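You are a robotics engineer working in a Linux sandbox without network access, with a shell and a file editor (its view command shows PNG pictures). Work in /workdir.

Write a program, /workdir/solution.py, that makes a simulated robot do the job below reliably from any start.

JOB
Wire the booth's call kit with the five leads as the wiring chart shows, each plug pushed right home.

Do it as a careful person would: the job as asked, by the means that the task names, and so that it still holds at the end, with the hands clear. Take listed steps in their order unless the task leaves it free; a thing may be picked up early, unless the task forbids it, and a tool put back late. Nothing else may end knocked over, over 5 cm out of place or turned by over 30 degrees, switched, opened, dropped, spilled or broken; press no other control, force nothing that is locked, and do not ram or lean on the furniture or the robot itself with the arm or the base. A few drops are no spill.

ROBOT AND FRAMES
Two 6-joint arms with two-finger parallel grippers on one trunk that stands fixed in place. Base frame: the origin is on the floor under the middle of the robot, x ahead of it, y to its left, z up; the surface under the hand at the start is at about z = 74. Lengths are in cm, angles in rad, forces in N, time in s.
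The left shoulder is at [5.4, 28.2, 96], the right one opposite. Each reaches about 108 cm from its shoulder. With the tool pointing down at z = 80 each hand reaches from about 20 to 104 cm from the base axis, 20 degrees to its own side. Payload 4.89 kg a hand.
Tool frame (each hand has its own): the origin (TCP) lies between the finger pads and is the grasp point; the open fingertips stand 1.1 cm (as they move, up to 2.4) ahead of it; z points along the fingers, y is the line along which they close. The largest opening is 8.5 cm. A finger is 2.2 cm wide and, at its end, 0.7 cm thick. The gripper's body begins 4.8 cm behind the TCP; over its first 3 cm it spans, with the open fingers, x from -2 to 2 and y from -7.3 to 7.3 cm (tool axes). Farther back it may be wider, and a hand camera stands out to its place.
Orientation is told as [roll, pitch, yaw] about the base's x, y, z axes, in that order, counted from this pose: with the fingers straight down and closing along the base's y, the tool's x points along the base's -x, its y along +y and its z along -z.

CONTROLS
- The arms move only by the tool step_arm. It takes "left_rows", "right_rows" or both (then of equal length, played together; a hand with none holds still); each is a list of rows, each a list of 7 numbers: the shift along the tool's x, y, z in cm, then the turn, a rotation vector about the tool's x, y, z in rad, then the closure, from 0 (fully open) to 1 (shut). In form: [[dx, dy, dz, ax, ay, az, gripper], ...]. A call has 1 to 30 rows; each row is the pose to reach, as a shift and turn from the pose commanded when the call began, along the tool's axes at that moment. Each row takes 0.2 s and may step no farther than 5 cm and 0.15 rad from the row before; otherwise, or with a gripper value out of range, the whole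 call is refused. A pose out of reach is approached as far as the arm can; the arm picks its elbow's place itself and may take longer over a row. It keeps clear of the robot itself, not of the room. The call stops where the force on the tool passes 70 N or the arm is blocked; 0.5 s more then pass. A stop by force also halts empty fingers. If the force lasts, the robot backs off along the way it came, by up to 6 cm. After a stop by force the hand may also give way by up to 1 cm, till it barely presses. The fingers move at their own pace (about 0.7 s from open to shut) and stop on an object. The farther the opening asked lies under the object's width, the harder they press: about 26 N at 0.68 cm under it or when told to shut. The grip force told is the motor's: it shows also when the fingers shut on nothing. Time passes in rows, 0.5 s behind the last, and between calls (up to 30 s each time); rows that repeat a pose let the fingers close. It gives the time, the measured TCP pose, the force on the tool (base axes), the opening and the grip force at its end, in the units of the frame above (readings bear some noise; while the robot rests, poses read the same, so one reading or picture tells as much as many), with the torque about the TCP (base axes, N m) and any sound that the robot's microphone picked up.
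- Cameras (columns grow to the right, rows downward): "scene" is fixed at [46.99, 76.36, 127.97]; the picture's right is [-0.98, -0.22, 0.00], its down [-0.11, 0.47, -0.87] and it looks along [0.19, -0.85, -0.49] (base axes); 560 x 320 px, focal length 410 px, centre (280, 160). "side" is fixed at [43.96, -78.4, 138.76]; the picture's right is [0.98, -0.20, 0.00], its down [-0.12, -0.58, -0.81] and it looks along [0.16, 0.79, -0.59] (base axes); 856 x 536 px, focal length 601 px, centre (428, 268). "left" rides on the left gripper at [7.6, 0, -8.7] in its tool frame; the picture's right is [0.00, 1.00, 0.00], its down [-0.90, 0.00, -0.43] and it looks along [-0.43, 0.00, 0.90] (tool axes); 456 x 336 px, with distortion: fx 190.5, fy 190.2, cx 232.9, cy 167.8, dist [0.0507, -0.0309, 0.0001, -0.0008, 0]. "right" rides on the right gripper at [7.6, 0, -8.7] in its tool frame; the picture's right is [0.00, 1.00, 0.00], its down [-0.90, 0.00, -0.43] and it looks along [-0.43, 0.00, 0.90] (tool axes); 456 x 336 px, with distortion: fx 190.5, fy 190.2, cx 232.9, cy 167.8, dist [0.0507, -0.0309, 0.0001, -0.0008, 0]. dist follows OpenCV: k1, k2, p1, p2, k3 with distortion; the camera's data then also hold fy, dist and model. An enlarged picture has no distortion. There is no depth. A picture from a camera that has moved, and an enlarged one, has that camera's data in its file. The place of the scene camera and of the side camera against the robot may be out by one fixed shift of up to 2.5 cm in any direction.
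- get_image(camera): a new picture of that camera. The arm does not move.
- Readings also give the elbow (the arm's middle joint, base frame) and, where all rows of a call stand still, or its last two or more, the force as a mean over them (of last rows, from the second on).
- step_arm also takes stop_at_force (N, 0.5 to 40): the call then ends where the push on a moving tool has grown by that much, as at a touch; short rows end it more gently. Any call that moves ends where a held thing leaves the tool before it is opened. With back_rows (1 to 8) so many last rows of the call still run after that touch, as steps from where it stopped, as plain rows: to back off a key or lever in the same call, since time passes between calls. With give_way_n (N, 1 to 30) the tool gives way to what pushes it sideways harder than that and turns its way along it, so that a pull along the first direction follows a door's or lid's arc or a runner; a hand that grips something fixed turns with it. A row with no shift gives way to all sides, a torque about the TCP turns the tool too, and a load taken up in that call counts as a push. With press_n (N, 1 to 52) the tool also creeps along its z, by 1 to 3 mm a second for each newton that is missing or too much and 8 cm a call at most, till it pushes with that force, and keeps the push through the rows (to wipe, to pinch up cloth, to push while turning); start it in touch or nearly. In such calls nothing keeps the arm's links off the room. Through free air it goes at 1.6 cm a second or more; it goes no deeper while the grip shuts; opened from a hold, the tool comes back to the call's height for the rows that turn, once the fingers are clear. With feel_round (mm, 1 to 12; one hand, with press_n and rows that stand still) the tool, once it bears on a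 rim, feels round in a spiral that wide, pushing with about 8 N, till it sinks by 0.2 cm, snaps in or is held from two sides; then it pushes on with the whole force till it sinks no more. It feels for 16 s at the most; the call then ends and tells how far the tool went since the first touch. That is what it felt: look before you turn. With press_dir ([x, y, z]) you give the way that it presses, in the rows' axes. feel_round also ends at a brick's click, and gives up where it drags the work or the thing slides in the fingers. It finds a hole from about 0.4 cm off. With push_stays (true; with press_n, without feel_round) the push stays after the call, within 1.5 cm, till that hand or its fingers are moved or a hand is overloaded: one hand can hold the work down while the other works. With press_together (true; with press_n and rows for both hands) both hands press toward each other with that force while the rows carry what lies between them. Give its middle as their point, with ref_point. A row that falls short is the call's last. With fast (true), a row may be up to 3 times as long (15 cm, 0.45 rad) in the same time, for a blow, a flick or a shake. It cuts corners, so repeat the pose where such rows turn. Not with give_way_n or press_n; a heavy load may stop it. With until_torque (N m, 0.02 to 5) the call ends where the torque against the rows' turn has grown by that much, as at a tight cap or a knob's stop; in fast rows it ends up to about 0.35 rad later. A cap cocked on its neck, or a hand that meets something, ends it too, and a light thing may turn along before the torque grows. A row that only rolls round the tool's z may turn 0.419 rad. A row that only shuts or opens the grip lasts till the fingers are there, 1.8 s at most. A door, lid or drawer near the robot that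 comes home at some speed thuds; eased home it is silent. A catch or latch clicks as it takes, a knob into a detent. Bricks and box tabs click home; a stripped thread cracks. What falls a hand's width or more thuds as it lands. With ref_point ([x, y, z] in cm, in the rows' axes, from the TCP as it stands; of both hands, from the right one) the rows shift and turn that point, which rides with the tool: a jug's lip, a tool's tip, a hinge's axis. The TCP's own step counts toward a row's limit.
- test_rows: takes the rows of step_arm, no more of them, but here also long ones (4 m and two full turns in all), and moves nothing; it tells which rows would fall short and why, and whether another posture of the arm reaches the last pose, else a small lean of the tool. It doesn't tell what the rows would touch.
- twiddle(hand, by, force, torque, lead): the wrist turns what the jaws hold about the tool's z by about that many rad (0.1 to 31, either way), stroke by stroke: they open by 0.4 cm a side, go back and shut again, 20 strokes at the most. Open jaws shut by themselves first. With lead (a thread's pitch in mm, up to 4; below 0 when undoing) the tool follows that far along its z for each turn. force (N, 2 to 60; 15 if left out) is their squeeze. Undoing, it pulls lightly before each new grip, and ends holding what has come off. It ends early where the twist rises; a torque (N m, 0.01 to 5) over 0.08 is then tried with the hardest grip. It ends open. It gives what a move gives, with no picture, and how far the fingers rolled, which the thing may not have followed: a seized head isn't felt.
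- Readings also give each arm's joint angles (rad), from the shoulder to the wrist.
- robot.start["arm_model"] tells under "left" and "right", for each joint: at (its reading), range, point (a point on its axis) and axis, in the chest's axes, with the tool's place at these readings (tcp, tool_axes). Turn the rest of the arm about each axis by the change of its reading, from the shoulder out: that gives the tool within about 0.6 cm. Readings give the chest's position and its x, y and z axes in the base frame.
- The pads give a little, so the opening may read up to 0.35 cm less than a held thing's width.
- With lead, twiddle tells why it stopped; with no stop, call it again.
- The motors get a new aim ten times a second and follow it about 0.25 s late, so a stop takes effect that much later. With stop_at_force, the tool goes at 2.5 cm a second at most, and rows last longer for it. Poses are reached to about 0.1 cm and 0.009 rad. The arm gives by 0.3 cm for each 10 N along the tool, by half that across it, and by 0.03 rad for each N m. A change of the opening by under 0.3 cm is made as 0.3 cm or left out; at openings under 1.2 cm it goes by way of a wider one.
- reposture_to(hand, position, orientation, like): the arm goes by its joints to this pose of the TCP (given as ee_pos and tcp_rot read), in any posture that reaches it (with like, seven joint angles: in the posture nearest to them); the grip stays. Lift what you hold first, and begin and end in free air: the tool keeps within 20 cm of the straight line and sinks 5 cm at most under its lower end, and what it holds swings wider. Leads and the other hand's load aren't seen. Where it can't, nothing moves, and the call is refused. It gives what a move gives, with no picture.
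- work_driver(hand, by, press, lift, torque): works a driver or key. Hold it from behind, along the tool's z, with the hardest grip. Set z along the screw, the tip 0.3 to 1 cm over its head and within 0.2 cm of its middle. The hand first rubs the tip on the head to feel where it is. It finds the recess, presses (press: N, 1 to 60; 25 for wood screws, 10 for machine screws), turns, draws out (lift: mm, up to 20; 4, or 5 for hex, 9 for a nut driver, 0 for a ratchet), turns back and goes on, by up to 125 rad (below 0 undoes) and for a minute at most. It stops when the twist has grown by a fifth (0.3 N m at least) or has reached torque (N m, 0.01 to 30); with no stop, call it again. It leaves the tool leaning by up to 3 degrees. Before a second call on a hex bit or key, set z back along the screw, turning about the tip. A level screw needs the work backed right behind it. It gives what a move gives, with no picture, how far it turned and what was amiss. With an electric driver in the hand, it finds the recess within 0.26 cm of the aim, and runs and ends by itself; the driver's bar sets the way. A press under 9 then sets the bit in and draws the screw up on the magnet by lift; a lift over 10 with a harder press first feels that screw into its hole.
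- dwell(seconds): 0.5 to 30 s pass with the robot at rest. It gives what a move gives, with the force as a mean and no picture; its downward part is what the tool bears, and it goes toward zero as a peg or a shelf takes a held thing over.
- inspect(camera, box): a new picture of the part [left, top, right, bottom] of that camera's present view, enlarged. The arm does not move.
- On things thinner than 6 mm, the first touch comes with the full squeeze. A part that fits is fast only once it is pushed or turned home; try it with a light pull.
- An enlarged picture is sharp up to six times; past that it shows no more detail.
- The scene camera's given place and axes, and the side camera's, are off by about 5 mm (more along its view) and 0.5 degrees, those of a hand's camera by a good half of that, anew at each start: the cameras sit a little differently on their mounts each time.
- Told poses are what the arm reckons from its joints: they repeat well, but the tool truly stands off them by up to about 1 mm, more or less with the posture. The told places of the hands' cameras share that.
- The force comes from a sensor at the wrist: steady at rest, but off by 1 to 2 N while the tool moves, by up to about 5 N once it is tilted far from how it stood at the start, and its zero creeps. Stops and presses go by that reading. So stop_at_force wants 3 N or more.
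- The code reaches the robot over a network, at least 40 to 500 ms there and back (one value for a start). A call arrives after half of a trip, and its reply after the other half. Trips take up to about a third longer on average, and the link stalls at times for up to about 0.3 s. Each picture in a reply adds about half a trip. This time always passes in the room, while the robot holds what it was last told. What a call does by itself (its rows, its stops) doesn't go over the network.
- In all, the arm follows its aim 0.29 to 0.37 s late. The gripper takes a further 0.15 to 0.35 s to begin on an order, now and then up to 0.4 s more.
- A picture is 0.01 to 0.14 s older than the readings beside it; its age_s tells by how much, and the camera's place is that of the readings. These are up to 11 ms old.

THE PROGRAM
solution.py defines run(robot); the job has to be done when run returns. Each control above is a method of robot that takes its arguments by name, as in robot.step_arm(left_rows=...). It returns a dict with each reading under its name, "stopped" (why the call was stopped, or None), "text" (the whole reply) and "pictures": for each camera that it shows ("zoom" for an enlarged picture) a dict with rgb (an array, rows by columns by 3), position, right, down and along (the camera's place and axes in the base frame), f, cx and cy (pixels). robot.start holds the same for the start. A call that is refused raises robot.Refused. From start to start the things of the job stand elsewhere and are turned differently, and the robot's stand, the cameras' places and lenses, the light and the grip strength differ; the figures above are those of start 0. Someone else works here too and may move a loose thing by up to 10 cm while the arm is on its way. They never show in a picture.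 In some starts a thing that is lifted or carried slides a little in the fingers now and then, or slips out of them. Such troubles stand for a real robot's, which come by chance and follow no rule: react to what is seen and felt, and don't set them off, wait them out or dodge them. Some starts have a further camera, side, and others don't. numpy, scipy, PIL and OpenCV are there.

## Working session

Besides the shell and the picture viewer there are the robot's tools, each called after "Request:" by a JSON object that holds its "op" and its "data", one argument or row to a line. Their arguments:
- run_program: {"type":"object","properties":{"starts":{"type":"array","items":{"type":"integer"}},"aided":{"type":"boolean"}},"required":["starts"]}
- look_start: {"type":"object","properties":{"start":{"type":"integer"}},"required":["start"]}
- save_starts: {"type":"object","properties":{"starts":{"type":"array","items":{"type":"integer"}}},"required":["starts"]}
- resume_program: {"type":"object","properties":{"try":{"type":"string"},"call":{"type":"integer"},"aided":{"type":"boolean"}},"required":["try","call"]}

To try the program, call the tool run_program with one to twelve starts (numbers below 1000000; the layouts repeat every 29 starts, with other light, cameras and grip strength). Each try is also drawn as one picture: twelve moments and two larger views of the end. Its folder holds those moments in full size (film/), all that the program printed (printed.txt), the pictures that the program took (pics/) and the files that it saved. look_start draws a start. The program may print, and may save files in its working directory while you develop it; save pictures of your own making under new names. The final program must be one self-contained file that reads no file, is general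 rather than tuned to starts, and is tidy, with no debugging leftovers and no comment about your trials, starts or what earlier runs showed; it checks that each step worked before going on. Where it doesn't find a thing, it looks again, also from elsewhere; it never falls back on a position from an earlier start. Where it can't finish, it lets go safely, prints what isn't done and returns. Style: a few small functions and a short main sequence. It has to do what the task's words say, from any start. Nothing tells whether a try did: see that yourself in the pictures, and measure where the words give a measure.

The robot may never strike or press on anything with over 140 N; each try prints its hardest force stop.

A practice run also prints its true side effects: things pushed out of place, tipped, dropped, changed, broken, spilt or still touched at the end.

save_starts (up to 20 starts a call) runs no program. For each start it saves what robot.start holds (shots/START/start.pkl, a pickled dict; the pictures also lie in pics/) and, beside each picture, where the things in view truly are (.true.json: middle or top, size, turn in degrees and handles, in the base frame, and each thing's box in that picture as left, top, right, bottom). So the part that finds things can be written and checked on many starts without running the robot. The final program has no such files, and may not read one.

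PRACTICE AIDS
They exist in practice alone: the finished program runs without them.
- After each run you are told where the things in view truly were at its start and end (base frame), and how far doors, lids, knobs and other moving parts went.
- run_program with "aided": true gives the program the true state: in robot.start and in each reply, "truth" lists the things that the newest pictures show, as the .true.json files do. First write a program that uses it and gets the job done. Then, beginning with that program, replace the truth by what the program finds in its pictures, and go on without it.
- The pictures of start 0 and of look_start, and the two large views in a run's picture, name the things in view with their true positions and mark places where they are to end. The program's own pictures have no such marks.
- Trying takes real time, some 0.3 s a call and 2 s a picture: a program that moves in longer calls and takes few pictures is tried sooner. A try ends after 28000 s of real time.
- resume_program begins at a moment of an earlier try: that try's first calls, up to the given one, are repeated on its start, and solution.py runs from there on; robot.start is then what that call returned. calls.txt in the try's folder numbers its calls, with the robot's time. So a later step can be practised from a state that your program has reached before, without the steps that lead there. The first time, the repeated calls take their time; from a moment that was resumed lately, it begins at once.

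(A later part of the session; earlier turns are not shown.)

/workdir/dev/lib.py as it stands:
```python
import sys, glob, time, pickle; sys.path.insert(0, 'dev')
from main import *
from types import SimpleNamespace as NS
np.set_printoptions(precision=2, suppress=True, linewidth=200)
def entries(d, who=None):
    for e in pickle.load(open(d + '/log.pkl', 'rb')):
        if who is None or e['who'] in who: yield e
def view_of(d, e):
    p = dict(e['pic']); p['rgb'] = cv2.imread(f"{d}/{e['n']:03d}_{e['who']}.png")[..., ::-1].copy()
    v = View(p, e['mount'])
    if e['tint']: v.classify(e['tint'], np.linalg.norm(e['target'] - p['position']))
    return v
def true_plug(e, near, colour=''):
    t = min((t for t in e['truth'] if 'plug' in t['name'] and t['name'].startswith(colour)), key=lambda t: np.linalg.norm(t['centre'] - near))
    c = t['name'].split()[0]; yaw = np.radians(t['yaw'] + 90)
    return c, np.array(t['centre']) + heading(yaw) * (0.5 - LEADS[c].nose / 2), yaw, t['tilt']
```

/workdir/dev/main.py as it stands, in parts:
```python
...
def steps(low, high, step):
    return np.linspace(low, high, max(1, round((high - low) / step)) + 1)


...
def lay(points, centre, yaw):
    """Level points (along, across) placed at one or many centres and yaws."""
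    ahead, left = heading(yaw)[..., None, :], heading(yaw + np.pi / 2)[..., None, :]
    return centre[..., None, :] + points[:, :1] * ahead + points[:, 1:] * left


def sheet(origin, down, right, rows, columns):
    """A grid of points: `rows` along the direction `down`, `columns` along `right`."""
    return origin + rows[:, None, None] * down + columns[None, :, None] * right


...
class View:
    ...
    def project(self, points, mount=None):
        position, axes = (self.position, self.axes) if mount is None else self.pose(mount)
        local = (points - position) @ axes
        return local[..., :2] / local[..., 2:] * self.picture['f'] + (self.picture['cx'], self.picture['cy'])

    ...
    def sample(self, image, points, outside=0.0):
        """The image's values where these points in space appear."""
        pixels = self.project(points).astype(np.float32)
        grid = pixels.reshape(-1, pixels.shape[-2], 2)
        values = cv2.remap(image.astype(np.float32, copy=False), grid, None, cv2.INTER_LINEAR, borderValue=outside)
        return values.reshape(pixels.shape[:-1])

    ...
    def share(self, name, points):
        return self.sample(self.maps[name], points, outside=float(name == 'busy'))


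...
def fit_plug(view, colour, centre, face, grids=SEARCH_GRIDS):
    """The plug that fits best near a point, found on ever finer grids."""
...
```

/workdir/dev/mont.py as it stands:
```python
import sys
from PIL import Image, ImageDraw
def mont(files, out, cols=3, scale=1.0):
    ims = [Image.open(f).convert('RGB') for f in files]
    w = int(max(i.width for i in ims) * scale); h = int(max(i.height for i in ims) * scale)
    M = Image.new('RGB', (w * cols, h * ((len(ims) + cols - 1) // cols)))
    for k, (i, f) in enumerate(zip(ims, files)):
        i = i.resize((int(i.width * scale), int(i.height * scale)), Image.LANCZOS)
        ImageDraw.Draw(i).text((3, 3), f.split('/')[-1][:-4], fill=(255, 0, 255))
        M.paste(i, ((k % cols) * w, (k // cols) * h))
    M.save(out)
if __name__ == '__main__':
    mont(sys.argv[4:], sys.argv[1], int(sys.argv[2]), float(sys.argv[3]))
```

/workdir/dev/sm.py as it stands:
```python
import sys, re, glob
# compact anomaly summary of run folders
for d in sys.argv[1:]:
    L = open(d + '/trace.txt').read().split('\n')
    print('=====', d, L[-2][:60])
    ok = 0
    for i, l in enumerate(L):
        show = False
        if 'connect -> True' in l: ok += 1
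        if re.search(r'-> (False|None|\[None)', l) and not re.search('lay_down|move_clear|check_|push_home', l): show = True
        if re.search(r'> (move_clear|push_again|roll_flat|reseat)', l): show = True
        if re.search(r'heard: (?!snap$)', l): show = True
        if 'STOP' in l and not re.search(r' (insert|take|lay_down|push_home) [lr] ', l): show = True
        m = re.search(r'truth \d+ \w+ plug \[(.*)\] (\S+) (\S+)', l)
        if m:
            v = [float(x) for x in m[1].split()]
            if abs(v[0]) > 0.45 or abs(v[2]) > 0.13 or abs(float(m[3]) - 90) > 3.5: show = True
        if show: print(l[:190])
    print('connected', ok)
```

Request:
{"op": "run_program", "data": {
  "starts": [25,22,24,27,14,63,88,90,91,93,95,99],
  "aided": true
}}

```text
start 25: the program ran to its end; ended at 522 s after 360 calls; force stops 0; side effects: none; picture: runs/014_start25/film.png
truly, at the start (base frame, cm): blue lead middle [62.9, 24.2, 74.4]; blue plug middle [75.9, 23.3, 74.7], turned -116.0 degrees; blue plug middle [71.7, 14.6, 74.6], turned -116.0 degrees; red lead middle [66.3, 32.5, 74.4]; red plug middle [72.8, 43.5, 74.6], turned -52.0 degrees; red plug middle [78.7, 35.9, 74.6], turned -53.0 degrees; black lead middle [69.2, 3.7, 74.3]; black plug middle [81.0, 8.6, 74.6], turned -90.0 degrees; black plug middle [81.1, -1.0, 74.6], turned -90.0 degrees; green lead middle [64.2, -7.7, 74.3]; green plug middle [76.9, -6.6, 74.5], turned -107.0 degrees; green plug middle [74.1, -15.8, 74.5], turned -107.0 degrees; yellow lead middle [64.7, -30.0, 74.3]; yellow plug middle [77.4, -27.2, 74.5], turned -99.0 degrees; yellow plug middle [75.9, -36.7, 74.5], turned -99.0 degrees; tap bonnet middle [93.0, -51.0, 76.3], turned -90.0 degrees
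truly, at the end (base frame, cm): blue lead middle [73.7, 20.8, 76.0]; blue plug middle [85.1, 29.0, 78.1], turned -90.0 degrees; blue plug middle [85.1, 12.8, 78.0], turned -90.0 degrees; red lead middle [74.5, 29.3, 76.1]; red plug middle [84.9, 41.0, 78.0], turned -90.0 degrees; red plug middle [84.9, 17.4, 77.9], turned -90.0 degrees; black lead middle [73.6, 0.4, 75.9]; black plug middle [84.9, 8.2, 78.0], turned -90.0 degrees; black plug middle [84.9, -7.5, 78.0], turned -90.0 degrees; green lead middle [74.2, -7.0, 76.1]; green plug middle [84.9, 3.6, 77.9], turned -90.0 degrees; green plug middle [85.0, -17.9, 78.0], turned -90.0 degrees; yellow lead middle [73.3, -27.7, 76.0]; yellow plug middle [85.1, -23.0, 78.0], turned -90.0 degrees; yellow plug middle [85.1, -33.0, 78.0], turned -90.0 degrees; tap bonnet middle [93.0, -51.0, 76.3], turned -90.0 degrees
All ten plugs are home.

start 22: the program ran to its end; ended at 701 s after 421 calls; force stops 0; side effects: none; picture: runs/014_start22/film.png
truly, at the start (base frame, cm): blue lead middle [66.8, 5.8, 74.4]; blue plug middle [78.5, 12.0, 74.6], turned -90.0 degrees; blue plug middle [78.6, 2.4, 74.6], turned -90.0 degrees; red lead middle [56.3, 13.4, 74.3]; red plug middle [65.5, 22.3, 74.6], turned -68.0 degrees; red plug middle [69.2, 13.4, 74.6], turned -68.0 degrees; black lead middle [61.7, -2.1, 74.3]; black plug middle [71.0, 6.6, 74.6], turned -69.0 degrees; black plug middle [74.4, -2.4, 74.6], turned -69.0 degrees; green lead middle [54.4, -19.8, 74.3]; green plug middle [67.1, -18.5, 74.5], turned -106.0 degrees; green plug middle [64.3, -27.7, 74.5], turned -106.0 degrees; yellow lead middle [58.2, -41.1, 74.3]; yellow plug middle [70.1, -35.9, 74.5], turned -88.0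 degrees; yellow plug middle [70.4, -45.5, 74.5], turned -88.0 degrees
truly, at the end (base frame, cm): blue lead middle [69.8, 2.5, 76.1]; blue plug middle [80.1, 14.0, 78.0], turned -90.0 degrees; blue plug middle [80.1, -2.2, 78.0], turned -90.0 degrees; red lead middle [69.5, 14.1, 75.9]; red plug middle [79.9, 26.0, 77.9], turned -90.0 degrees; red plug middle [80.0, 2.4, 78.0], turned -90.0 degrees; black lead middle [68.9, -13.3, 75.8]; black plug middle [80.0, -6.7, 78.0], turned -90.0 degrees; black plug middle [80.0, -22.4, 78.0], turned -90.0 degrees; green lead middle [69.4, -21.9, 76.1]; green plug middle [80.0, -11.3, 78.0], turned -90.0 degrees; green plug middle [79.9, -33.0, 78.0], turned -91.0 degrees; yellow lead middle [68.4, -43.0, 76.0]; yellow plug middle [80.2, -38.0, 78.0], turned -90.0 degrees; yellow plug middle [80.2, -48.0, 78.0], turned -90.0 degrees; tap bonnet middle [88.0, -66.0, 76.3], turned -90.0 degrees
All ten plugs are home.

start 24: the program ran to its end; ended at 609 s after 382 calls; force stops 0; side effects: none; picture: runs/014_start24/film.png
truly, at the start (base frame, cm): blue lead middle [61.5, 12.5, 74.3]; blue plug middle [74.3, 14.1, 74.6], turned -104.0 degrees; blue plug middle [71.9, 4.8, 74.6], turned -104.0 degrees; red lead middle [61.4, 24.8, 74.3]; red plug middle [71.7, 32.4, 74.6], turned -75.0 degrees; red plug middle [74.1, 23.2, 74.6], turned -75.0 degrees; black lead middle [71.3, -2.8, 74.4]; black plug middle [82.0, 4.0, 74.6], turned -80.0 degrees; black plug middle [83.6, -5.5, 74.6], turned -80.0 degrees; green lead middle [58.8, -13.0, 74.2]; green plug middle [70.1, -7.0, 74.5], turned -84.0 degrees; green plug middle [71.0, -16.6, 74.5], turned -84.0 degrees; yellow lead middle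 [71.0, -46.7, 74.3]; yellow plug middle [80.9, -38.3, 74.5], turned -71.0 degrees; yellow plug middle [84.0, -47.4, 74.5], turned -71.0 degrees
truly, at the end (base frame, cm): blue lead middle [73.6, 11.0, 75.9]; blue plug middle [85.1, 19.0, 78.0], turned -90.0 degrees; blue plug middle [85.1, 2.8, 78.0], turned -90.0 degrees; red lead middle [74.5, 19.1, 76.2]; red plug middle [85.0, 31.0, 78.0], turned -90.0 degrees; red plug middle [85.0, 7.4, 78.0], turned -90.0 degrees; black lead middle [73.7, -9.7, 75.8]; black plug middle [84.9, -1.8, 78.0], turned -89.0 degrees; black plug middle [84.9, -17.5, 77.9], turned -90.0 degrees; green lead middle [74.3, -17.4, 76.0]; green plug middle [84.8, -6.4, 78.0], turned -90.0 degrees; green plug middle [84.8, -28.0, 78.0], turned -90.0 degrees; yellow lead middle [73.3, -38.3, 76.0]; yellow plug middle [85.2, -33.0, 78.0], turned -90.0 degrees; yellow plug middle [85.2, -43.0, 78.0], turned -90.0 degrees; tap bonnet middle [93.0, -61.0, 76.3], turned -90.0 degrees
All ten plugs are home.

start 27: the program ran to its end; ended at 668 s after 409 calls; force stops 0; side effects: none; picture: runs/014_start27/film.png
truly, at the start (base frame, cm): blue lead middle [55.9, -3.9, 74.4]; blue plug middle [68.2, 0.2, 74.6], turned -93.0 degrees; blue plug middle [67.7, -9.4, 74.6], turned -93.0 degrees; red lead middle [52.5, 12.4, 74.3]; red plug middle [64.9, 15.5, 74.6], turned -98.0 degrees; red plug middle [63.6, 6.0, 74.6], turned -98.0 degrees; black lead middle [55.1, -11.8, 74.3]; black plug middle [65.4, -4.2, 74.6], turned -75.0 degrees; black plug middle [67.8, -13.5, 74.6], turned -75.0 degrees; green lead middle [47.9, -13.8, 74.4]; green plug middle [60.4, -11.2, 74.5], turned -100.0 degrees; green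 plug middle [58.7, -20.6, 74.5], turned -100.0 degrees; yellow lead middle [54.0, -43.5, 74.3]; yellow plug middle [66.9, -42.1, 74.5], turned -106.0 degrees; yellow plug middle [64.3, -51.4, 74.5], turned -106.0 degrees; wiring chart middle [96.5, 9.8, 87.3], turned -94.0 degrees
truly, at the end (base frame, cm): blue lead middle [58.6, 6.0, 76.0]; blue plug middle [70.1, 14.0, 78.0], turned -90.0 degrees; blue plug middle [70.1, -2.1, 78.0], turned -90.0 degrees; red lead middle [59.5, 14.3, 75.8]; red plug middle [70.0, 26.0, 78.0], turned -90.0 degrees; red plug middle [69.9, 2.4, 77.9], turned -90.0 degrees; black lead middle [58.6, -15.2, 75.8]; black plug middle [69.9, -6.8, 78.0], turned -90.0 degrees; black plug middle [69.9, -22.4, 78.0], turned -91.0 degrees; green lead middle [59.1, -22.2, 76.2]; green plug middle [69.8, -11.4, 78.0], turned -89.0 degrees; green plug middle [69.9, -32.9, 78.0], turned -91.0 degrees; yellow lead middle [58.3, -42.7, 76.0]; yellow plug middle [70.1, -38.0, 78.0], turned -90.0 degrees; yellow plug middle [70.2, -48.0, 78.0], turned -90.0 degrees; tap bonnet middle [78.0, -66.0, 76.3], turned -90.0 degrees
All ten plugs are home.

start 14: the program ran to its end; ended at 783 s after 466 calls; force stops 0; side effects: none; picture: runs/014_start14/film.png
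truly, at the start (base frame, cm): blue lead middle [45.6, 0.9, 74.5]; blue plug middle [52.9, 12.1, 74.6], turned -57.0 degrees; blue plug middle [57.9, 3.6, 74.7], turned -51.0 degrees; red lead middle [44.3, 20.6, 74.3]; red plug middle [53.0, 30.0, 74.6], turned -65.0 degrees; red plug middle [57.1, 21.4, 74.6], turned -65.0 degrees; black lead middle [49.1, -6.1, 74.3]; black plug middle [60.8, -1.2, 74.6], turned -86.0 degrees; black plug middle [61.0, -10.7, 74.6], turned -89.0 degrees; green lead middle [47.7, -8.9, 74.5]; green plug middle [60.0, -5.1, 74.5], turned -93.0 degrees; green plug middle [58.9, -14.6, 74.5], turned -97.0 degrees; yellow lead middle [49.8, -42.6, 74.3]; yellow plug middle [62.1, -38.4, 74.5], turned -93.0 degrees; yellow plug middle [61.6, -48.0, 74.5], turned -93.0 degrees; tap bonnet middle [73.0, -61.0, 76.3], turned -90.0 degrees
truly, at the end (base frame, cm): blue lead middle [53.8, 11.6, 75.9]; blue plug middle [65.0, 19.0, 78.0], turned -90.0 degrees; blue plug middle [65.1, 2.8, 78.0], turned -90.0 degrees; red lead middle [55.1, 20.6, 77.2]; red plug middle [65.0, 31.0, 78.0], turned -90.0 degrees; red plug middle [65.0, 7.5, 78.0], turned -91.0 degrees; black lead middle [54.7, -6.8, 79.2]; black plug middle [64.9, -1.8, 78.0], turned -89.0 degrees; black plug middle [64.8, -17.4, 78.1], turned -93.0 degrees; green lead middle [54.5, -16.6, 75.9]; green plug middle [64.9, -6.4, 78.0], turned -90.0 degrees; green plug middle [64.9, -27.9, 78.0], turned -91.0 degrees; yellow lead middle [53.3, -37.8, 76.0]; yellow plug middle [65.2, -33.0, 78.0], turned -90.0 degrees; yellow plug middle [65.1, -43.0, 78.0], turned -90.0 degrees; tap bonnet middle [73.0, -61.0, 76.3], turned -90.0 degrees
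All ten plugs are home.

start 63: the program ran to its end; ended at 860 s after 500 calls; force stops 0; side effects: none; picture: runs/014_start63/film.png
truly, at the start (base frame, cm): blue lead middle [40.1, 5.1, 74.3]; blue plug middle [52.5, 8.8, 74.6], turned -95.0 degrees; blue plug middle [51.6, -0.8, 74.6], turned -95.0 degrees; red lead middle [43.2, 24.7, 74.3]; red plug middle [53.7, 32.0, 74.6], turned -77.0 degrees; red plug middle [55.8, 22.6, 74.6], turned -77.0 degrees; black lead middle [54.4, -5.7, 74.6]; black plug middle [64.0, 2.1, 74.6], turned -72.0 degrees; black plug middle [67.1, -7.0, 74.6], turned -72.0 degrees; green lead middle [48.1, -19.7, 74.3]; green plug middle [59.8, -14.7, 74.5], turned -89.0 degrees; green plug middle [60.0, -24.3, 74.5], turned -89.0 degrees; yellow lead middle [33.2, -24.9, 73.8]; yellow plug middle [44.8, -19.1, 74.6], turned -85.0 degrees; yellow plug middle [45.6, -28.7, 74.5], turned -85.0 degrees; tap bonnet middle [73.0, -56.0, 76.3], turned -90.0 degrees
truly, at the end (base frame, cm): blue lead middle [53.9, 14.3, 76.0]; blue plug middle [65.1, 24.0, 78.0], turned -90.0 degrees; blue plug middle [65.1, 7.8, 78.0], turned -90.0 degrees; red lead middle [54.6, 24.2, 76.0]; red plug middle [64.9, 36.0, 78.0], turned -90.0 degrees; red plug middle [65.0, 12.4, 78.0], turned -90.0 degrees; black lead middle [54.7, -1.5, 76.2]; black plug middle [64.9, 3.2, 78.0], turned -90.0 degrees; black plug middle [65.0, -12.5, 78.0], turned -90.0 degrees; green lead middle [54.3, -10.6, 75.9]; green plug middle [64.9, -1.4, 78.0], turned -90.0 degrees; green plug middle [64.9, -22.8, 78.0], turned -96.0 degrees; yellow lead middle [53.3, -32.7, 76.0]; yellow plug middle [65.2, -28.0, 78.0], turned -90.0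 degrees; yellow plug middle [65.2, -38.0, 78.0], turned -90.0 degrees; tap bonnet middle [73.0, -56.0, 76.3], turned -90.0 degrees
All ten plugs are home.

start 88: the program ran to its end; ended at 499 s after 346 calls; force stops 0; side effects: none; picture: runs/014_start88/film.png
truly, at the start (base frame, cm): blue lead middle [55.2, 13.0, 74.4]; blue plug middle [63.6, 22.9, 74.6], turned -61.0 degrees; blue plug middle [68.0, 14.5, 74.6], turned -63.0 degrees; red lead middle [52.4, 33.5, 74.3]; red plug middle [60.6, 43.4, 74.6], turned -62.0 degrees; red plug middle [65.2, 34.9, 74.6], turned -62.0 degrees; black lead middle [54.6, 4.4, 74.3]; black plug middle [66.5, 8.4, 74.6], turned -94.0 degrees; black plug middle [66.4, -0.8, 74.6], turned -94.0 degrees; green lead middle [48.6, -15.2, 74.3]; green plug middle [57.6, -8.6, 74.5], turned -62.0 degrees; green plug middle [62.1, -17.1, 74.5], turned -62.0 degrees; yellow lead middle [42.8, -24.2, 74.2]; yellow plug middle [55.7, -22.2, 74.5], turned -103.0 degrees; yellow plug middle [53.5, -31.5, 74.5], turned -103.0 degrees
truly, at the end (base frame, cm): blue lead middle [59.5, 17.9, 76.0]; blue plug middle [70.1, 29.0, 78.0], turned -90.0 degrees; blue plug middle [70.1, 12.8, 78.0], turned -89.0 degrees; red lead middle [59.6, 29.1, 76.0]; red plug middle [69.9, 41.0, 78.0], turned -90.0 degrees; red plug middle [70.0, 17.4, 78.0], turned -90.0 degrees; black lead middle [59.1, 2.4, 75.9]; black plug middle [69.9, 8.2, 78.0], turned -91.0 degrees; black plug middle [69.9, -7.5, 78.0], turned -90.0 degrees; green lead middle [59.5, -5.7, 76.2]; green plug middle [69.9, 3.6, 78.0], turned -90.0 degrees; green plug middle [69.9, -18.0, 78.0], turned -90.0 degrees; yellow lead middle [58.3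, -27.8, 76.0]; yellow plug middle [70.1, -23.0, 78.0], turned -90.0 degrees; yellow plug middle [70.1, -33.0, 78.0], turned -90.0 degrees; tap bonnet middle [78.0, -51.0, 76.3], turned -90.0 degrees
All ten plugs are home.

start 90: the program ran to its end; ended at 635 s after 373 calls; force stops 0; side effects: none; picture: runs/014_start90/film.png
truly, at the start (base frame, cm): blue lead middle [47.7, 8.3, 74.3]; blue plug middle [59.8, 12.9, 74.6], turned -90.0 degrees; blue plug middle [59.7, 3.3, 74.6], turned -90.0 degrees; red lead middle [52.3, 26.8, 74.3]; red plug middle [61.0, 36.1, 74.6], turned -65.0 degrees; red plug middle [65.1, 27.4, 74.6], turned -65.0 degrees; black lead middle [50.7, 1.1, 74.4]; black plug middle [61.4, 8.0, 74.6], turned -80.0 degrees; black plug middle [63.3, -1.5, 74.6], turned -81.0 degrees; green lead middle [51.9, -26.3, 74.3]; green plug middle [62.1, -19.3, 74.5], turned -73.0 degrees; green plug middle [64.9, -28.4, 74.5], turned -73.0 degrees; yellow lead middle [46.6, -37.0, 74.3]; yellow plug middle [57.9, -30.5, 74.5], turned -82.0 degrees; yellow plug middle [59.3, -40.0, 74.5], turned -82.0 degrees; wiring chart middle [95.8, 5.4, 87.3], turned -87.0 degrees
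truly, at the end (base frame, cm): blue lead middle [58.7, 10.5, 76.0]; blue plug middle [70.1, 19.0, 78.1], turned -90.0 degrees; blue plug middle [70.2, 2.8, 78.0], turned -90.0 degrees; red lead middle [59.6, 19.1, 75.9]; red plug middle [70.0, 31.0, 78.0], turned -90.0 degrees; red plug middle [70.0, 7.4, 78.0], turned -90.0 degrees; black lead middle [58.6, -9.7, 76.1]; black plug middle [69.9, -1.8, 78.1], turned -90.0 degrees; black plug middle [69.9, -17.5, 78.0], turned -90.0 degrees; green lead middle [59.3, -16.5, 76.0]; green plug middle [69.9, -6.4, 78.0], turned -90.0 degrees; green plug middle [69.9, -28.0, 78.0], turned -90.0 degrees; yellow lead middle [58.3, -38.3, 76.0]; yellow plug middle [70.1, -33.0, 78.0], turned -90.0 degrees; yellow plug middle [70.1, -43.0, 78.0], turned -90.0 degrees; tap bonnet middle [78.0, -61.0, 76.3], turned -90.0 degrees
All ten plugs are home.

start 91: the program ran to its end; ended at 628 s after 389 calls; force stops 0; side effects: none; picture: runs/014_start91/film.png
truly, at the start (base frame, cm): blue lead middle [60.0, 14.9, 74.3]; blue plug middle [72.9, 14.5, 74.6], turned -114.0 degrees; blue plug middle [69.1, 5.7, 74.6], turned -114.0 degrees; red lead middle [64.5, 27.7, 74.3]; red plug middle [74.9, 35.1, 74.6], turned -77.0 degrees; red plug middle [77.2, 25.8, 74.6], turned -77.0 degrees; black lead middle [61.3, -8.2, 74.3]; black plug middle [72.2, -1.6, 74.6], turned -81.0 degrees; black plug middle [73.7, -11.1, 74.6], turned -81.0 degrees; green lead middle [53.6, -20.1, 74.2]; green plug middle [65.6, -15.5, 74.5], turned -91.0 degrees; green plug middle [65.4, -25.1, 74.5], turned -91.0 degrees; yellow lead middle [56.6, -36.1, 74.3]; yellow plug middle [69.2, -33.2, 74.5], turned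 -99.0 degrees; yellow plug middle [67.8, -42.7, 74.5], turned -99.0 degrees
truly, at the end (base frame, cm): blue lead middle [68.6, 11.3, 75.9]; blue plug middle [80.1, 19.0, 78.0], turned -90.0 degrees; blue plug middle [80.1, 2.8, 78.0], turned -90.0 degrees; red lead middle [69.5, 19.1, 76.2]; red plug middle [80.0, 31.0, 78.0], turned -90.0 degrees; red plug middle [80.0, 7.4, 78.0], turned -90.0 degrees; black lead middle [68.6, -9.5, 75.9]; black plug middle [79.9, -1.8, 78.0], turned -90.0 degrees; black plug middle [79.9, -17.5, 78.0], turned -90.0 degrees; green lead middle [69.2, -17.4, 76.1]; green plug middle [79.8, -6.4, 78.0], turned -90.0 degrees; green plug middle [79.8, -28.0, 78.0], turned -91.0 degrees; yellow lead middle [68.3, -38.0, 76.0]; yellow plug middle [80.1, -33.0, 78.0], turned -90.0 degrees; yellow plug middle [80.2, -43.0, 78.0], turned -90.0 degrees; tap bonnet middle [88.0, -61.0, 76.3], turned -90.0 degrees
All ten plugs are home.

start 93: the program ran to its end; ended at 592 s after 382 calls; force stops 0; side effects: none; picture: runs/014_start93/film.png
truly, at the start (base frame, cm): blue lead middle [61.7, 12.9, 74.3]; blue plug middle [74.3, 15.7, 74.6], turned -99.0 degrees; blue plug middle [72.8, 6.3, 74.6], turned -99.0 degrees; red lead middle [62.8, 37.0, 74.2]; red plug middle [75.4, 34.9, 74.6], turned -121.0 degrees; red plug middle [70.4, 26.7, 74.6], turned -121.0 degrees; black lead middle [58.2, -7.7, 74.3]; black plug middle [68.3, 0.1, 74.6], turned -74.0 degrees; black plug middle [70.9, -9.1, 74.6], turned -74.0 degrees; green lead middle [62.1, -23.1, 74.3]; green plug middle [72.7, -15.9, 74.5], turned -78.0 degrees; green plug middle [74.7, -25.3, 74.5], turned -78.0 degrees; yellow lead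 middle [52.9, -32.1, 74.3]; yellow plug middle [61.7, -22.6, 74.6], turned -65.0 degrees; yellow plug middle [65.9, -31.2, 74.5], turned -65.0 degrees; tap bonnet middle [88.0, -61.0, 76.3], turned -90.0 degrees
truly, at the end (base frame, cm): blue lead middle [68.6, 11.0, 75.9]; blue plug middle [80.1, 19.0, 78.0], turned -90.0 degrees; blue plug middle [80.1, 2.8, 78.0], turned -90.0 degrees; red lead middle [69.5, 19.2, 76.1]; red plug middle [80.0, 31.0, 78.0], turned -90.0 degrees; red plug middle [80.0, 7.4, 78.0], turned -90.0 degrees; black lead middle [68.6, -9.3, 75.9]; black plug middle [79.9, -1.7, 78.0], turned -90.0 degrees; black plug middle [80.0, -17.4, 78.0], turned -90.0 degrees; green lead middle [69.2, -17.1, 76.1]; green plug middle [80.0, -6.4, 78.0], turned -90.0 degrees; green plug middle [79.9, -27.9, 78.0], turned -92.0 degrees; yellow lead middle [68.4, -38.2, 76.0]; yellow plug middle [80.2, -33.0, 78.0], turned -90.0 degrees; yellow plug middle [80.2, -43.0, 78.0], turned -90.0 degrees; tap bonnet middle [88.0, -61.0, 76.3], turned -90.0 degrees
All ten plugs are home.

start 95: the program ran to its end; ended at 819 s after 450 calls; force stops 0; side effects: none; picture: runs/014_start95/film.png
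truly, at the start (base frame, cm): blue lead middle [57.9, 6.4, 74.4]; blue plug middle [68.5, 13.9, 74.6], turned -76.0 degrees; blue plug middle [70.8, 4.6, 74.6], turned -76.0 degrees; red lead middle [48.8, 29.4, 74.3]; red plug middle [61.6, 29.7, 74.6], turned -111.0 degrees; red plug middle [58.2, 20.7, 74.6], turned -111.0 degrees; black lead middle [61.6, 3.4, 74.3]; black plug middle [73.2, 8.9, 74.6], turned -87.0 degrees; black plug middle [73.7, -0.7, 74.6], turned -87.0 degrees; green lead middle [53.6, -13.4, 74.3]; green plug middle [63.2, -5.0, 74.5], turned -71.0 degrees; green plug middle [66.3, -14.1, 74.5], turned -71.0 degrees; yellow lead middle [49.4, -29.3, 74.3]; yellow plug middle [59.8, -21.4, 74.5], turned -75.0 degrees; yellow plug middle [62.4, -30.7, 74.5], turned -75.0 degrees
truly, at the end (base frame, cm): blue lead middle [63.8, 20.9, 76.0]; blue plug middle [75.1, 29.0, 78.0], turned -90.0 degrees; blue plug middle [75.1, 12.8, 78.1], turned -90.0 degrees; red lead middle [64.5, 29.3, 75.9]; red plug middle [74.8, 41.0, 78.0], turned -90.0 degrees; red plug middle [75.0, 17.4, 78.0], turned -90.0 degrees; black lead middle [63.5, 0.4, 75.9]; black plug middle [74.8, 8.2, 78.0], turned -90.0 degrees; black plug middle [74.9, -7.4, 78.0], turned -91.0 degrees; green lead middle [64.2, -7.3, 76.2]; green plug middle [74.9, 3.6, 78.0], turned -90.0 degrees; green plug middle [74.9, -18.0, 78.0], turned -90.0 degrees; yellow lead middle [63.4, -28.7, 76.0]; yellow plug middle [75.2, -23.0, 78.0], turned -90.0 degrees; yellow plug middle [75.2, -33.0, 78.0], turned -90.0 degrees; tap bonnet middle [83.0, -51.0, 76.3], turned -90.0 degrees
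All ten plugs are home.

start 99: the program ran to its end; ended at 565 s after 381 calls; force stops 0; side effects: none; picture: runs/014_start99/film.png
truly, at the start (base frame, cm): blue lead middle [53.6, 21.7, 74.4]; blue plug middle [66.3, 19.4, 74.6], turned -122.0 degrees; blue plug middle [61.2, 11.3, 74.6], turned -121.0 degrees; red lead middle [51.6, 26.9, 74.3]; red plug middle [61.2, 35.6, 74.6], turned -71.0 degrees; red plug middle [64.3, 26.5, 74.6], turned -70.0 degrees; black lead middle [58.3, 12.3, 74.4]; black plug middle [71.0, 12.5, 74.6], turned -111.0 degrees; black plug middle [67.6, 3.5, 74.6], turned -111.0 degrees; green lead middle [58.2, -8.1, 74.3]; green plug middle [70.0, -3.3, 74.5], turned -90.0 degrees; green plug middle [70.0, -12.9, 74.5], turned -90.0 degrees; yellow lead middle [58.0, -30.8, 74.3]; yellow plug middle [65.8, -20.5, 74.5], turned -59.0 degrees; yellow plug middle [70.8, -28.7, 74.5], turned -59.0 degrees
truly, at the end (base frame, cm): blue lead middle [63.6, 26.0, 75.9]; blue plug middle [75.1, 34.0, 77.9], turned -89.0 degrees; blue plug middle [75.1, 17.8, 78.0], turned -90.0 degrees; red lead middle [64.6, 34.3, 76.0]; red plug middle [75.0, 46.0, 78.0], turned -90.0 degrees; red plug middle [75.0, 22.4, 78.0], turned -90.0 degrees; black lead middle [63.6, 5.5, 75.8]; black plug middle [74.9, 13.2, 77.9], turned -90.0 degrees; black plug middle [74.9, -2.5, 78.0], turned -90.0 degrees; green lead middle [64.2, -2.3, 76.2]; green plug middle [74.9, 8.6, 78.0], turned -90.0 degrees; green plug middle [74.9, -13.0, 78.0], turned -90.0 degrees; yellow lead middle [63.3, -23.2, 76.0]; yellow plug middle [75.2, -18.0, 78.0], turned -90.0 degrees; yellow plug middle [75.2, -28.0, 78.0], turned -90.0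 degrees; tap bonnet middle [83.0, -46.0, 76.3], turned -90.0 degrees
All ten plugs are home.
```

```bash
cd /workdir; python dev/sm.py runs/014_* | grep -v "plug_in_socket" | cut -c1-150 | head -90
```

```text
===== runs/014_start14 [466 782s] real time 1077
[175 282s] take right G(60.4,-4.5,26,l0.2,w1.7) 73.982 -> False
[175 282s] connect -> False
[244 403s] take right G(60.4,-4.5,26,l0.2,w1.7) 73.982 -> False
[244 403s] connect -> False
[281 466s] > move_clear right green(60.36,-3.57,4;0.99) #72 [54.37 -8.77 74.3 ]  2
[285 474s] take right G(59.2,-3.7,4,l0.0,w1.7) 73.982 -> False
[295 490s] > move_clear right green(60.34,-3.55,3;0.99) #75 [54.37 -8.73 74.3 ]  3
[375 637s] take right G(48.7,-10.2,47,l0.2,w1.7) 73.982 -> False
[375 637s] connect -> False
[391 662s] take right G(48.7,-10.2,47,l0.2,w1.7) 73.982 -> False
[391 662s] connect -> False
[403 678s] > move_clear right green(48.91,-9.99,46;0.99) #96 [ 49.37 -16.16  74.3 ]  6
connected 10
===== runs/014_start22 [421 701s] real time 962
[263 432s]    truth 65 red plug [ 0.09 -0.   -0.06] 0.0 94 [79.7, 81.2]
[310 505s] > move_clear right green(67.19,-18.32,-16;0.76) #74 [ 64.33 -14.27  74.28]  0
[315 515s] take right G(61.8,-17.4,3,l0.0,w0.4) 73.998 -> False
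[325 530s] > move_clear right green(67.74,-18.07,47;0.91) #77 [ 63.33 -14.27  74.28]  1
[348 579s] take right G(62.2,-13.0,50,l0.2,w1.7) 73.998 -> False
[348 579s] connect -> False
[359 594s] > move_clear right green(62.34,-12.81,50;0.99) #84 [ 62.33 -20.11  74.28]  3
connected 10
===== runs/014_start24 [382 609s] real time 854
[277 428s] > move_clear right green(70.17,-6.91,6;0.95) #69 [67.43 -3.22 74.33]  0
[323 512s] > move_clear right green(71.61,-17.03,-34;0.89) #77 [ 69.43 -21.93  74.33]  0
connected 10
===== runs/014_start25 [360 522s] real time 755
[279 411s] take left G(74.4,16.2,-61,l0.2,w1.5) 73.997 -> False
[279 411s] connect -> False
connected 10
===== runs/014_start27 [409 668s] real time 922
[205 321s]    truth 55 red plug [-0.06 -0.01 -0.01] 0.0 94 [79.7, 81.3]
[224 350s] > move_clear right green(58.57,-20.69,-10;0.78) #59 [ 55.47 -27.01  74.28]  0
[269 436s] > move_clear right black(65.47,-4.19,12;0.90) #67 [59.47  0.2  74.28]  0
[347 570s] > move_clear right black(60.30,0.80,44;0.82) #80 [56.47 -5.27 74.28]  1
connected 10
===== runs/014_start63 [500 859s] real time 1116
[308 548s] > move_clear right black(67.53,-6.65,-21;0.64) #73 [ 54.39 -10.47  74.29]  0
[313 559s] take right G(58.5,-3.6,-16,l0.0,w0.4) 74.003 -> False
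[326 576s] close_look right black(67.66,-46.81,-1;0.53)  -> [None #78]
[358 621s] close_look right black(67.52,-21.49,13;0.58)  -> [None #93]
[387 664s] > move_clear right black(67.54,-6.53,-19;0.62) #106 [ 54.39 -10.47  74.29]  3
[393 679s]       move_clear r [51.01, -1.69, 77.53] [0.0, -0.003, -0.257] F [2.1, -0.6, -0.8] w 0.35 27.6 STOP
[398 696s]       let_go r [48.01, -6.01, 83.09] [0.003, 0.002, -0.117] F [-0.3, 0.0, -1.4] w 1.8 0.1  heard: pop
connected 11
===== runs/014_start88 [346 499s] real time 704
connected 10
===== runs/014_start90 [373 635s] real time 826
[157 255s]    truth 45 black plug [-0.15  0.06  0.07] 1.0 86 [79.8, 81.3]
[311 532s] > move_clear left blue(59.93,13.06,10;0.90) #74 [59.6  17.02 74.3 ]  0
connected 10
===== runs/014_start91 [389 628s] real time 847
[308 486s] > move_clear right green(65.56,-15.40,-0;0.83) #74 [ 62.36 -11.26  74.28]  0
[327 523s] > move_clear right green(61.09,-10.09,38;0.99) #77 [ 60.36 -16.93  74.28]  1
connected 10
===== runs/014_start93 [382 592s] real time 833
[275 421s] > move_clear right black(71.34,-9.09,12;0.86) #69 [ 66.39 -12.39  74.27]  0
[321 500s] > move_clear right black(67.20,-12.75,143;0.73) #77 [ 69.39 -17.56  74.27]  1
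connected 10
===== runs/014_start95 [450 818s] real time 1096
[195 333s] > move_clear right yellow(59.68,-21.68,17;0.97) #53 [ 57.6  -26.54  74.3 ]  0
[217 380s] take left G(58.0,20.8,-21,l0.2,w1.2) 73.998 -> False
[217 380s] connect -> False
[257 450s] > move_clear left blue(70.86,5.75,-35;0.99) #65 [64.6   4.49 74.3 ]  0
[261 459s] take left G(70.6,5.9,-35,l0.0,w1.5) 73.998 -> False
[270 475s] > move_clear left blue(70.87,5.71,-35;0.99) #68 [64.6   4.45 74.3 ]  1
[341 619s] > move_clear left green(63.52,-4.97,26;0.93) #81 [59.6  -1.38 74.3 ]  0
[360 660s] > move_clear left green(57.98,1.15,57;0.97) #84 [62.6  -1.36 74.3 ]  1
[387 723s]    truth 88 blue plug [-0.16 -0.12  0.14] 0.0 86 [79.7, 81.4]
connected 10
===== runs/014_start99 [381 564s] real time 837
[249 363s] > move_clear left blue(61.14,11.26,-32;0.90) #62 [60.54 16.84 74.29]  0
[320 479s] > move_clear left red(64.52,34.98,47;0.96) #75 [63.54 27.31 74.29]  0
connected 10
```

```bash
cd /workdir; for s in 14 22 95 63; do echo == $s; grep -B4 -E "take .* -> False" runs/014_start$s/trace.txt | grep -E "close_look|  take |take .* False" | cut -c1-135; done
```

```text
== 14
[171 272s] close_look right green(60.78,-4.27,28;0.95)  -> [green(60.68,-4.35,26;0.99) #49]
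[175 282s]       take r [59.98, -4.72, 76.87] [0.003, -0.195, 0.447] F [-0.5, -1.1, 1.1] w 2.59 0.1 STOP
[175 282s] take right G(60.4,-4.5,26,l0.2,w1.7) 73.982 -> False
[240 395s] close_look right green(60.75,-4.27,27;0.95)  -> [green(60.70,-4.37,26;0.99) #63]
[244 403s]       take r [60.04, -4.67, 76.88] [0.004, -0.199, 0.448] F [0.3, -0.3, 0.9] w 2.59 0.0 STOP
[244 403s] take right G(60.4,-4.5,26,l0.2,w1.7) 73.982 -> False
[281 466s] close_look right green(60.28,-3.62,3;0.91)  -> [green(60.36,-3.57,4;0.99) #72]
[285 474s]       take r [59.16, -3.69, 77.57] [0.002, 0.0, 0.065] F [-0.1, -0.1, 0.2] w 2.59 0.1 STOP
[285 474s] take right G(59.2,-3.7,4,l0.0,w1.7) 73.982 -> False
[371 628s] close_look right green(48.93,-9.92,47;0.97)  -> [green(48.90,-10.00,47;0.99) #88]
[375 637s]       take r [48.37, -10.54, 76.89] [-0.002, -0.201, 0.81] F [0.0, -0.7, 0.6] w 2.59 0.5 STOP
[375 637s] take right G(48.7,-10.2,47,l0.2,w1.7) 73.982 -> False
[387 653s] close_look right green(48.95,-9.90,47;0.97)  -> [green(48.89,-9.99,47;0.99) #92]
[391 662s]       take r [48.38, -10.58, 76.92] [-0.002, -0.199, 0.81] F [-0.2, -0.5, 1.1] w 2.59 1.1 STOP
[391 662s] take right G(48.7,-10.2,47,l0.2,w1.7) 73.982 -> False
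== 22
[310 505s] close_look right green(67.13,-18.30,-15;0.83)  -> [green(67.19,-18.32,-16;0.76) #74]
[315 515s] take right G(61.8,-17.4,3,l0.0,w0.4) 73.998 -> False
[344 570s] close_look right green(62.39,-12.47,52;0.97)  -> [green(62.35,-12.79,50;0.99) #80]
[348 579s]       take r [61.89, -13.41, 76.92] [-0.003, -0.201, 0.876] F [0.2, 1.2, 2.0] w 2.57 0.0 STOP
[348 579s] take right G(62.2,-13.0,50,l0.2,w1.7) 73.998 -> False
== 95
[213 373s] close_look left red(58.24,20.54,-21;0.89)  -> [red(58.28,20.67,-21;0.91) #56]
[217 380s]       take l [57.56, 20.99, 77.49] [0.0, -0.197, -0.363] F [-0.2, 0.3, 1.0] w 2.09 0.2 STOP
[217 380s] take left G(58.0,20.8,-21,l0.2,w1.2) 73.998 -> False
[257 450s] close_look left blue(71.04,5.43,-37;0.95)  -> [blue(70.86,5.75,-35;0.99) #65]
[261 459s]       take l [70.65, 5.9, 76.96] [0.004, -0.002, -0.618] F [-0.6, 0.0, 1.8] w 2.39 0.1 STOP
[261 459s] take left G(70.6,5.9,-35,l0.0,w1.5) 73.998 -> False
== 63
[308 548s] close_look right black(67.35,-7.05,-27;0.51)  -> [black(67.53,-6.65,-21;0.64) #73]
[312 558s]       take r [58.66, -3.59, 76.73] [0.002, -0.002, -0.279] F [-0.1, 0.0, 1.8] w 1.32 0.0 STOP
[313 559s] take right G(58.5,-3.6,-16,l0.0,w0.4) 74.003 -> False
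```

```bash
cd /workdir; cat > dev/t22.py <<'E'
from lib import *
cases=[('14',49,60.4,-4.5,26,1.7),('14',72,59.2,-3.7,4,1.7),('14',88,48.7,-10.2,47,1.7),('22',74,61.8,-17.4,3,.4),('22',80,62.2,-13,50,1.7),('95',56,58,20.8,-21,1.2),('95',65,70.6,5.9,-35,1.5),('63',73,58.5,-3.6,-16,.4)]
tiles=[]
for s,n,x,y,yaw,w in cases:
    d='runs/014_start'+s; e=next(e for e in entries(d) if e['n']==n); v=view_of(d,e)
    im=v.picture['rgb'][...,::-1].copy(); c=np.array([x,y,74.6]); yaw=np.array(np.radians(yaw))
    for sg in (1,-1):
        P=v.project(lay(np.array([(-1.1,w/2+.45),(1.1,w/2+.45),(1.1,w/2+1.15),(-1.1,w/2+1.15)])*(1,sg),c,yaw))
        cv2.polylines(im,[P.astype(np.int32)],True,(255,0,255),1)
    u,q=map(int,v.project(c)); im=cv2.copyMakeBorder(im,120,120,120,120,0)[q:q+240,u:u+240].copy()
    cv2.putText(im,f'{s} #{n}',(2,12),0,0.45,(255,255,255)); tiles.append(im)
cv2.imwrite('v/m.png',np.vstack([np.hstack(tiles[i:i+4]) for i in (0,4)]))
E
python dev/t22.py && echo ok
```

```text
ok
```

View /workdir/v/m.png

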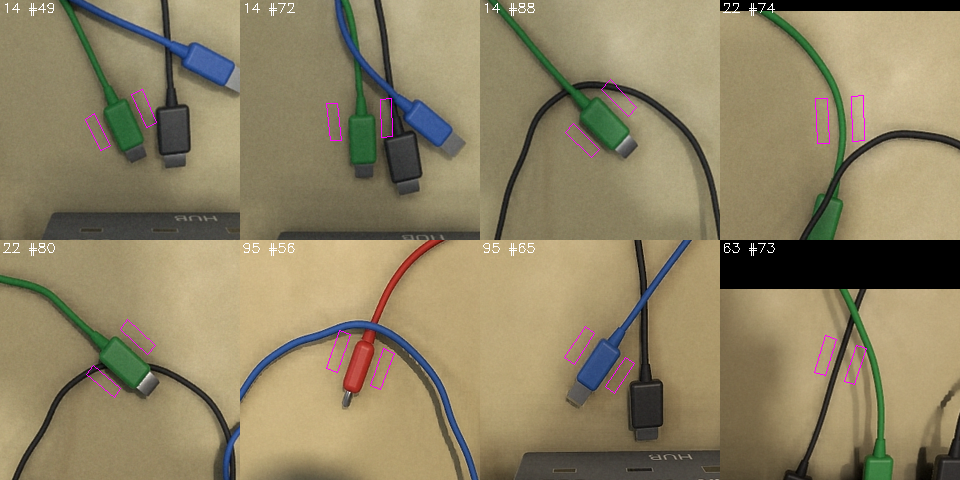

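```bash
cd /workdir; grep -hE "hindrance #(49|63|72|88|92|96) " runs/014_start14/trace.txt | cut -c1-100;  grep -hE "hindrance #(80|84) " runs/014_start22/trace.txt | cut -c1-100; grep -hE "hindrance #(56|65) " runs/014_start95/trace.txt | cut -c1-100; sed -i 's/im=v.picture\[.rgb.\]\[...,::-1\].copy()/im=cv2.cvtColor((v.maps["busy"]*255).astype(np.uint8),cv2.COLOR_GRAY2BGR)/' dev/t22.py; python dev/t22.py && echo ok
```

```text
[171 272s] hindrance #49 G(60.4,-4.5,26,l0.2,w1.7) green(60.68,-4.35,26;0.99) right  -> 0.008
[240 395s] hindrance #63 G(60.4,-4.5,26,l0.2,w1.7) green(60.70,-4.37,26;0.99) right  -> 0.003
[281 466s] hindrance #72 G(60.1,-3.6,4,l0.2,w1.7) green(60.36,-3.57,4;0.99) right  -> 0.159
[371 628s] hindrance #88 G(48.7,-10.2,47,l0.2,w1.7) green(48.90,-10.00,47;0.99) right  -> 0.052
[387 653s] hindrance #92 G(48.7,-10.2,47,l0.2,w1.7) green(48.89,-9.99,47;0.99) right  -> 0.106
[403 678s] hindrance #96 G(48.7,-10.2,46,l0.2,w1.7) green(48.91,-9.99,46;0.99) right  -> 0.151
[344 570s] hindrance #80 G(62.2,-13.0,50,l0.2,w1.7) green(62.35,-12.79,50;0.99) right  -> 0.047
[359 594s] hindrance #84 G(62.2,-13.0,50,l0.2,w1.7) green(62.34,-12.81,50;0.99) right  -> 0.097
[213 373s] hindrance #56 G(58.0,20.8,-21,l0.2,w1.2) red(58.28,20.67,-21;0.91) left  -> 0.025
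[257 450s] hindrance #65 G(70.6,5.9,-35,l0.2,w1.5) blue(70.86,5.75,-35;0.99) left  -> 0.000
ok
```

View /workdir/v/m.png

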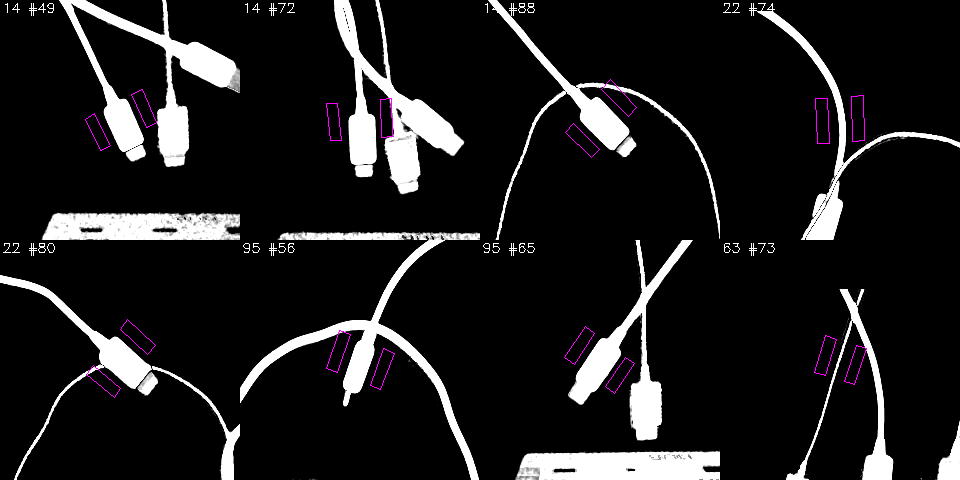

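```bash
cd /workdir; grep -E "overview ->" runs/014_start63/trace.txt | sed -E 's/(blue|red|green|yellow)\([^)]*\) ?//g' | cut -c1-120; grep -E "choose" runs/014_start63/trace.txt | cut -c1-90 | head -12; ls runs/014_start63/*overview* | head -3; python dev/mont.py v/m.png 2 1.0 $(ls runs/014_start63/*overview* | head -2) runs/014_start63/073_close_look.png runs/014_start63/106_close_look.png
```

```text
[61 80s] overview -> [black(64.62,2.23,21;0.78) ]
[88 131s] overview -> []
[115 181s] overview -> []
[144 236s] overview -> []
[171 287s] overview -> []
[199 337s] overview -> []
[225 389s] overview -> []
[252 440s] overview -> []
[280 495s] overview -> []
[306 545s] overview -> [black(67.35,-7.05,-27;0.51)]
[320 569s] overview -> []
[324 574s] overview -> [black(67.66,-46.81,-1;0.53)]
[330 581s] overview -> []
[355 616s] overview -> [black(67.52,-21.49,13;0.58)]
[384 659s] overview -> [black(67.38,-6.95,-27;0.50)]
[427 737s] overview -> [black(57.37,-7.80,-16;0.74)]
[455 785s] overview -> [black(57.25,-7.79,-17;0.73)]
[61 80s] choose -> [black(64.62,2.23,21;0.78) HUB: SCREEN False]
[88 131s] choose -> [green(60.19,-24.45,1;0.92) SPEAKER: USB False]
[115 181s] choose -> [green(60.07,-14.74,-2;0.94) HUB: USB False]
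[144 236s] choose -> [red(55.75,22.47,13;0.90) HUB: POWER False]
[171 287s] choose -> [red(53.84,31.60,40;0.92) SUPPLY: OUT False]
[199 337s] choose -> [blue(52.28,8.64,-6;0.96) SWITCH: LAN False]
[225 389s] choose -> [blue(51.97,-0.46,-57;0.95) HUB: LAN False]
[252 440s] choose -> [yellow(51.31,-11.02,11;0.95) SPEAKER: MIC False]
[280 495s] choose -> [yellow(46.60,-34.67,-63;0.95) MIC: OUT False]
[306 545s] choose -> [black(67.35,-7.05,-27;0.51) SCREEN: VIDEO False]
[324 574s] choose -> [black(67.66,-46.81,-1;0.53) SCREEN: VIDEO False]
[355 616s] choose -> [black(67.52,-21.49,13;0.58) SCREEN: VIDEO False]
runs/014_start63/026_overview.png
runs/014_start63/027_overview.png
runs/014_start63/031_overview.png
```

View /workdir/v/m.png

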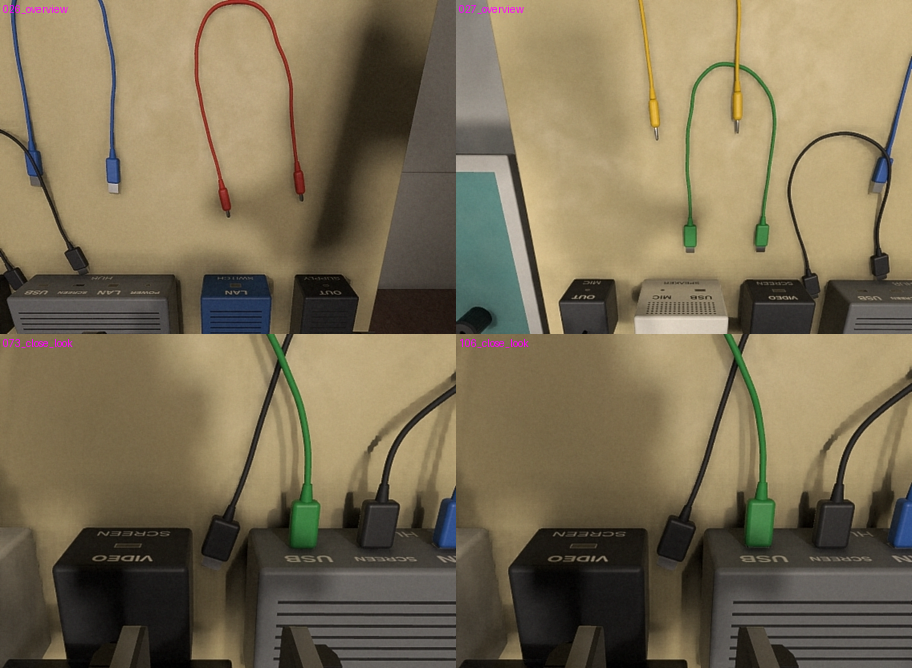

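```bash
cd /workdir; for d in runs/*_start5 runs/*_start34 runs/*_start63; do [ -f $d/log.pkl ] && echo $d; done; cat > dev/t23.py <<'E'
from lib import *
d='runs/014_start63'
E=list(entries(d)); 
def last_ov(call): return [e for e in E if e['who']=='overview' and e['call']<=call][-1]
tiles=[]
for call,(x,y) in ((61,(67,-7)),(88,(67,-7)),(306,(67,-7)),(324,(67,-46.8)),(355,(67,-21.5)),(355,(67,-7))):
    e=last_ov(call); v=view_of(d,e)
    P=sheet(np.array([0,y,74.5]),X,Y,steps(58,70,0.075),steps(-6,6,0.075))
    rgb=np.stack([v.sample(v.picture['rgb'][...,k],P) for k in (2,1,0)],-1).astype(np.uint8)
    m=cv2.cvtColor((v.share('black',P)*255).astype(np.uint8),cv2.COLOR_GRAY2BGR)
    r=int((e['face']-0.5-58)/0.075); cv2.line(m,(0,r),(200,r),(255,0,255))
    tiles.append(np.vstack([rgb,m]))
    p=fit_plug(v,'black',np.array([66.0,y+0.3,74.6]),e['face']-0.5); print(call,p)
cv2.imwrite('v/m.png',np.hstack(tiles))
E
python dev/t23.py
```

```text
runs/011_start5
runs/008_start34
runs/012_start63
runs/014_start63
61 Plug(colour='black', centre=array([67.53, -6.5 , 74.6 ]), yaw=np.float64(0.5230330118123474), score=np.float32(0.4533799))
88 Plug(colour='black', centre=array([67.53, -6.18, 74.6 ]), yaw=np.float64(0.6194398583130347), score=np.float32(0.4548481))
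306 Plug(colour='black', centre=array([67.68, -7.01, 74.6 ]), yaw=np.float64(-0.42857307007245726), score=np.float32(0.35954154))
324 Plug(colour='black', centre=array([ 66.78, -46.76,  74.6 ]), yaw=np.float64(0.017794465433677242), score=np.float32(0.47769517))
355 Plug(colour='black', centre=array([ 67.65, -21.8 ,  74.6 ]), yaw=np.float64(0.08462426759015651), score=np.float32(0.61450046))
355 Plug(colour='black', centre=array([66.8 , -4.96, 74.6 ]), yaw=np.float64(0.6044537645827379), score=np.float32(0.46389067))
```

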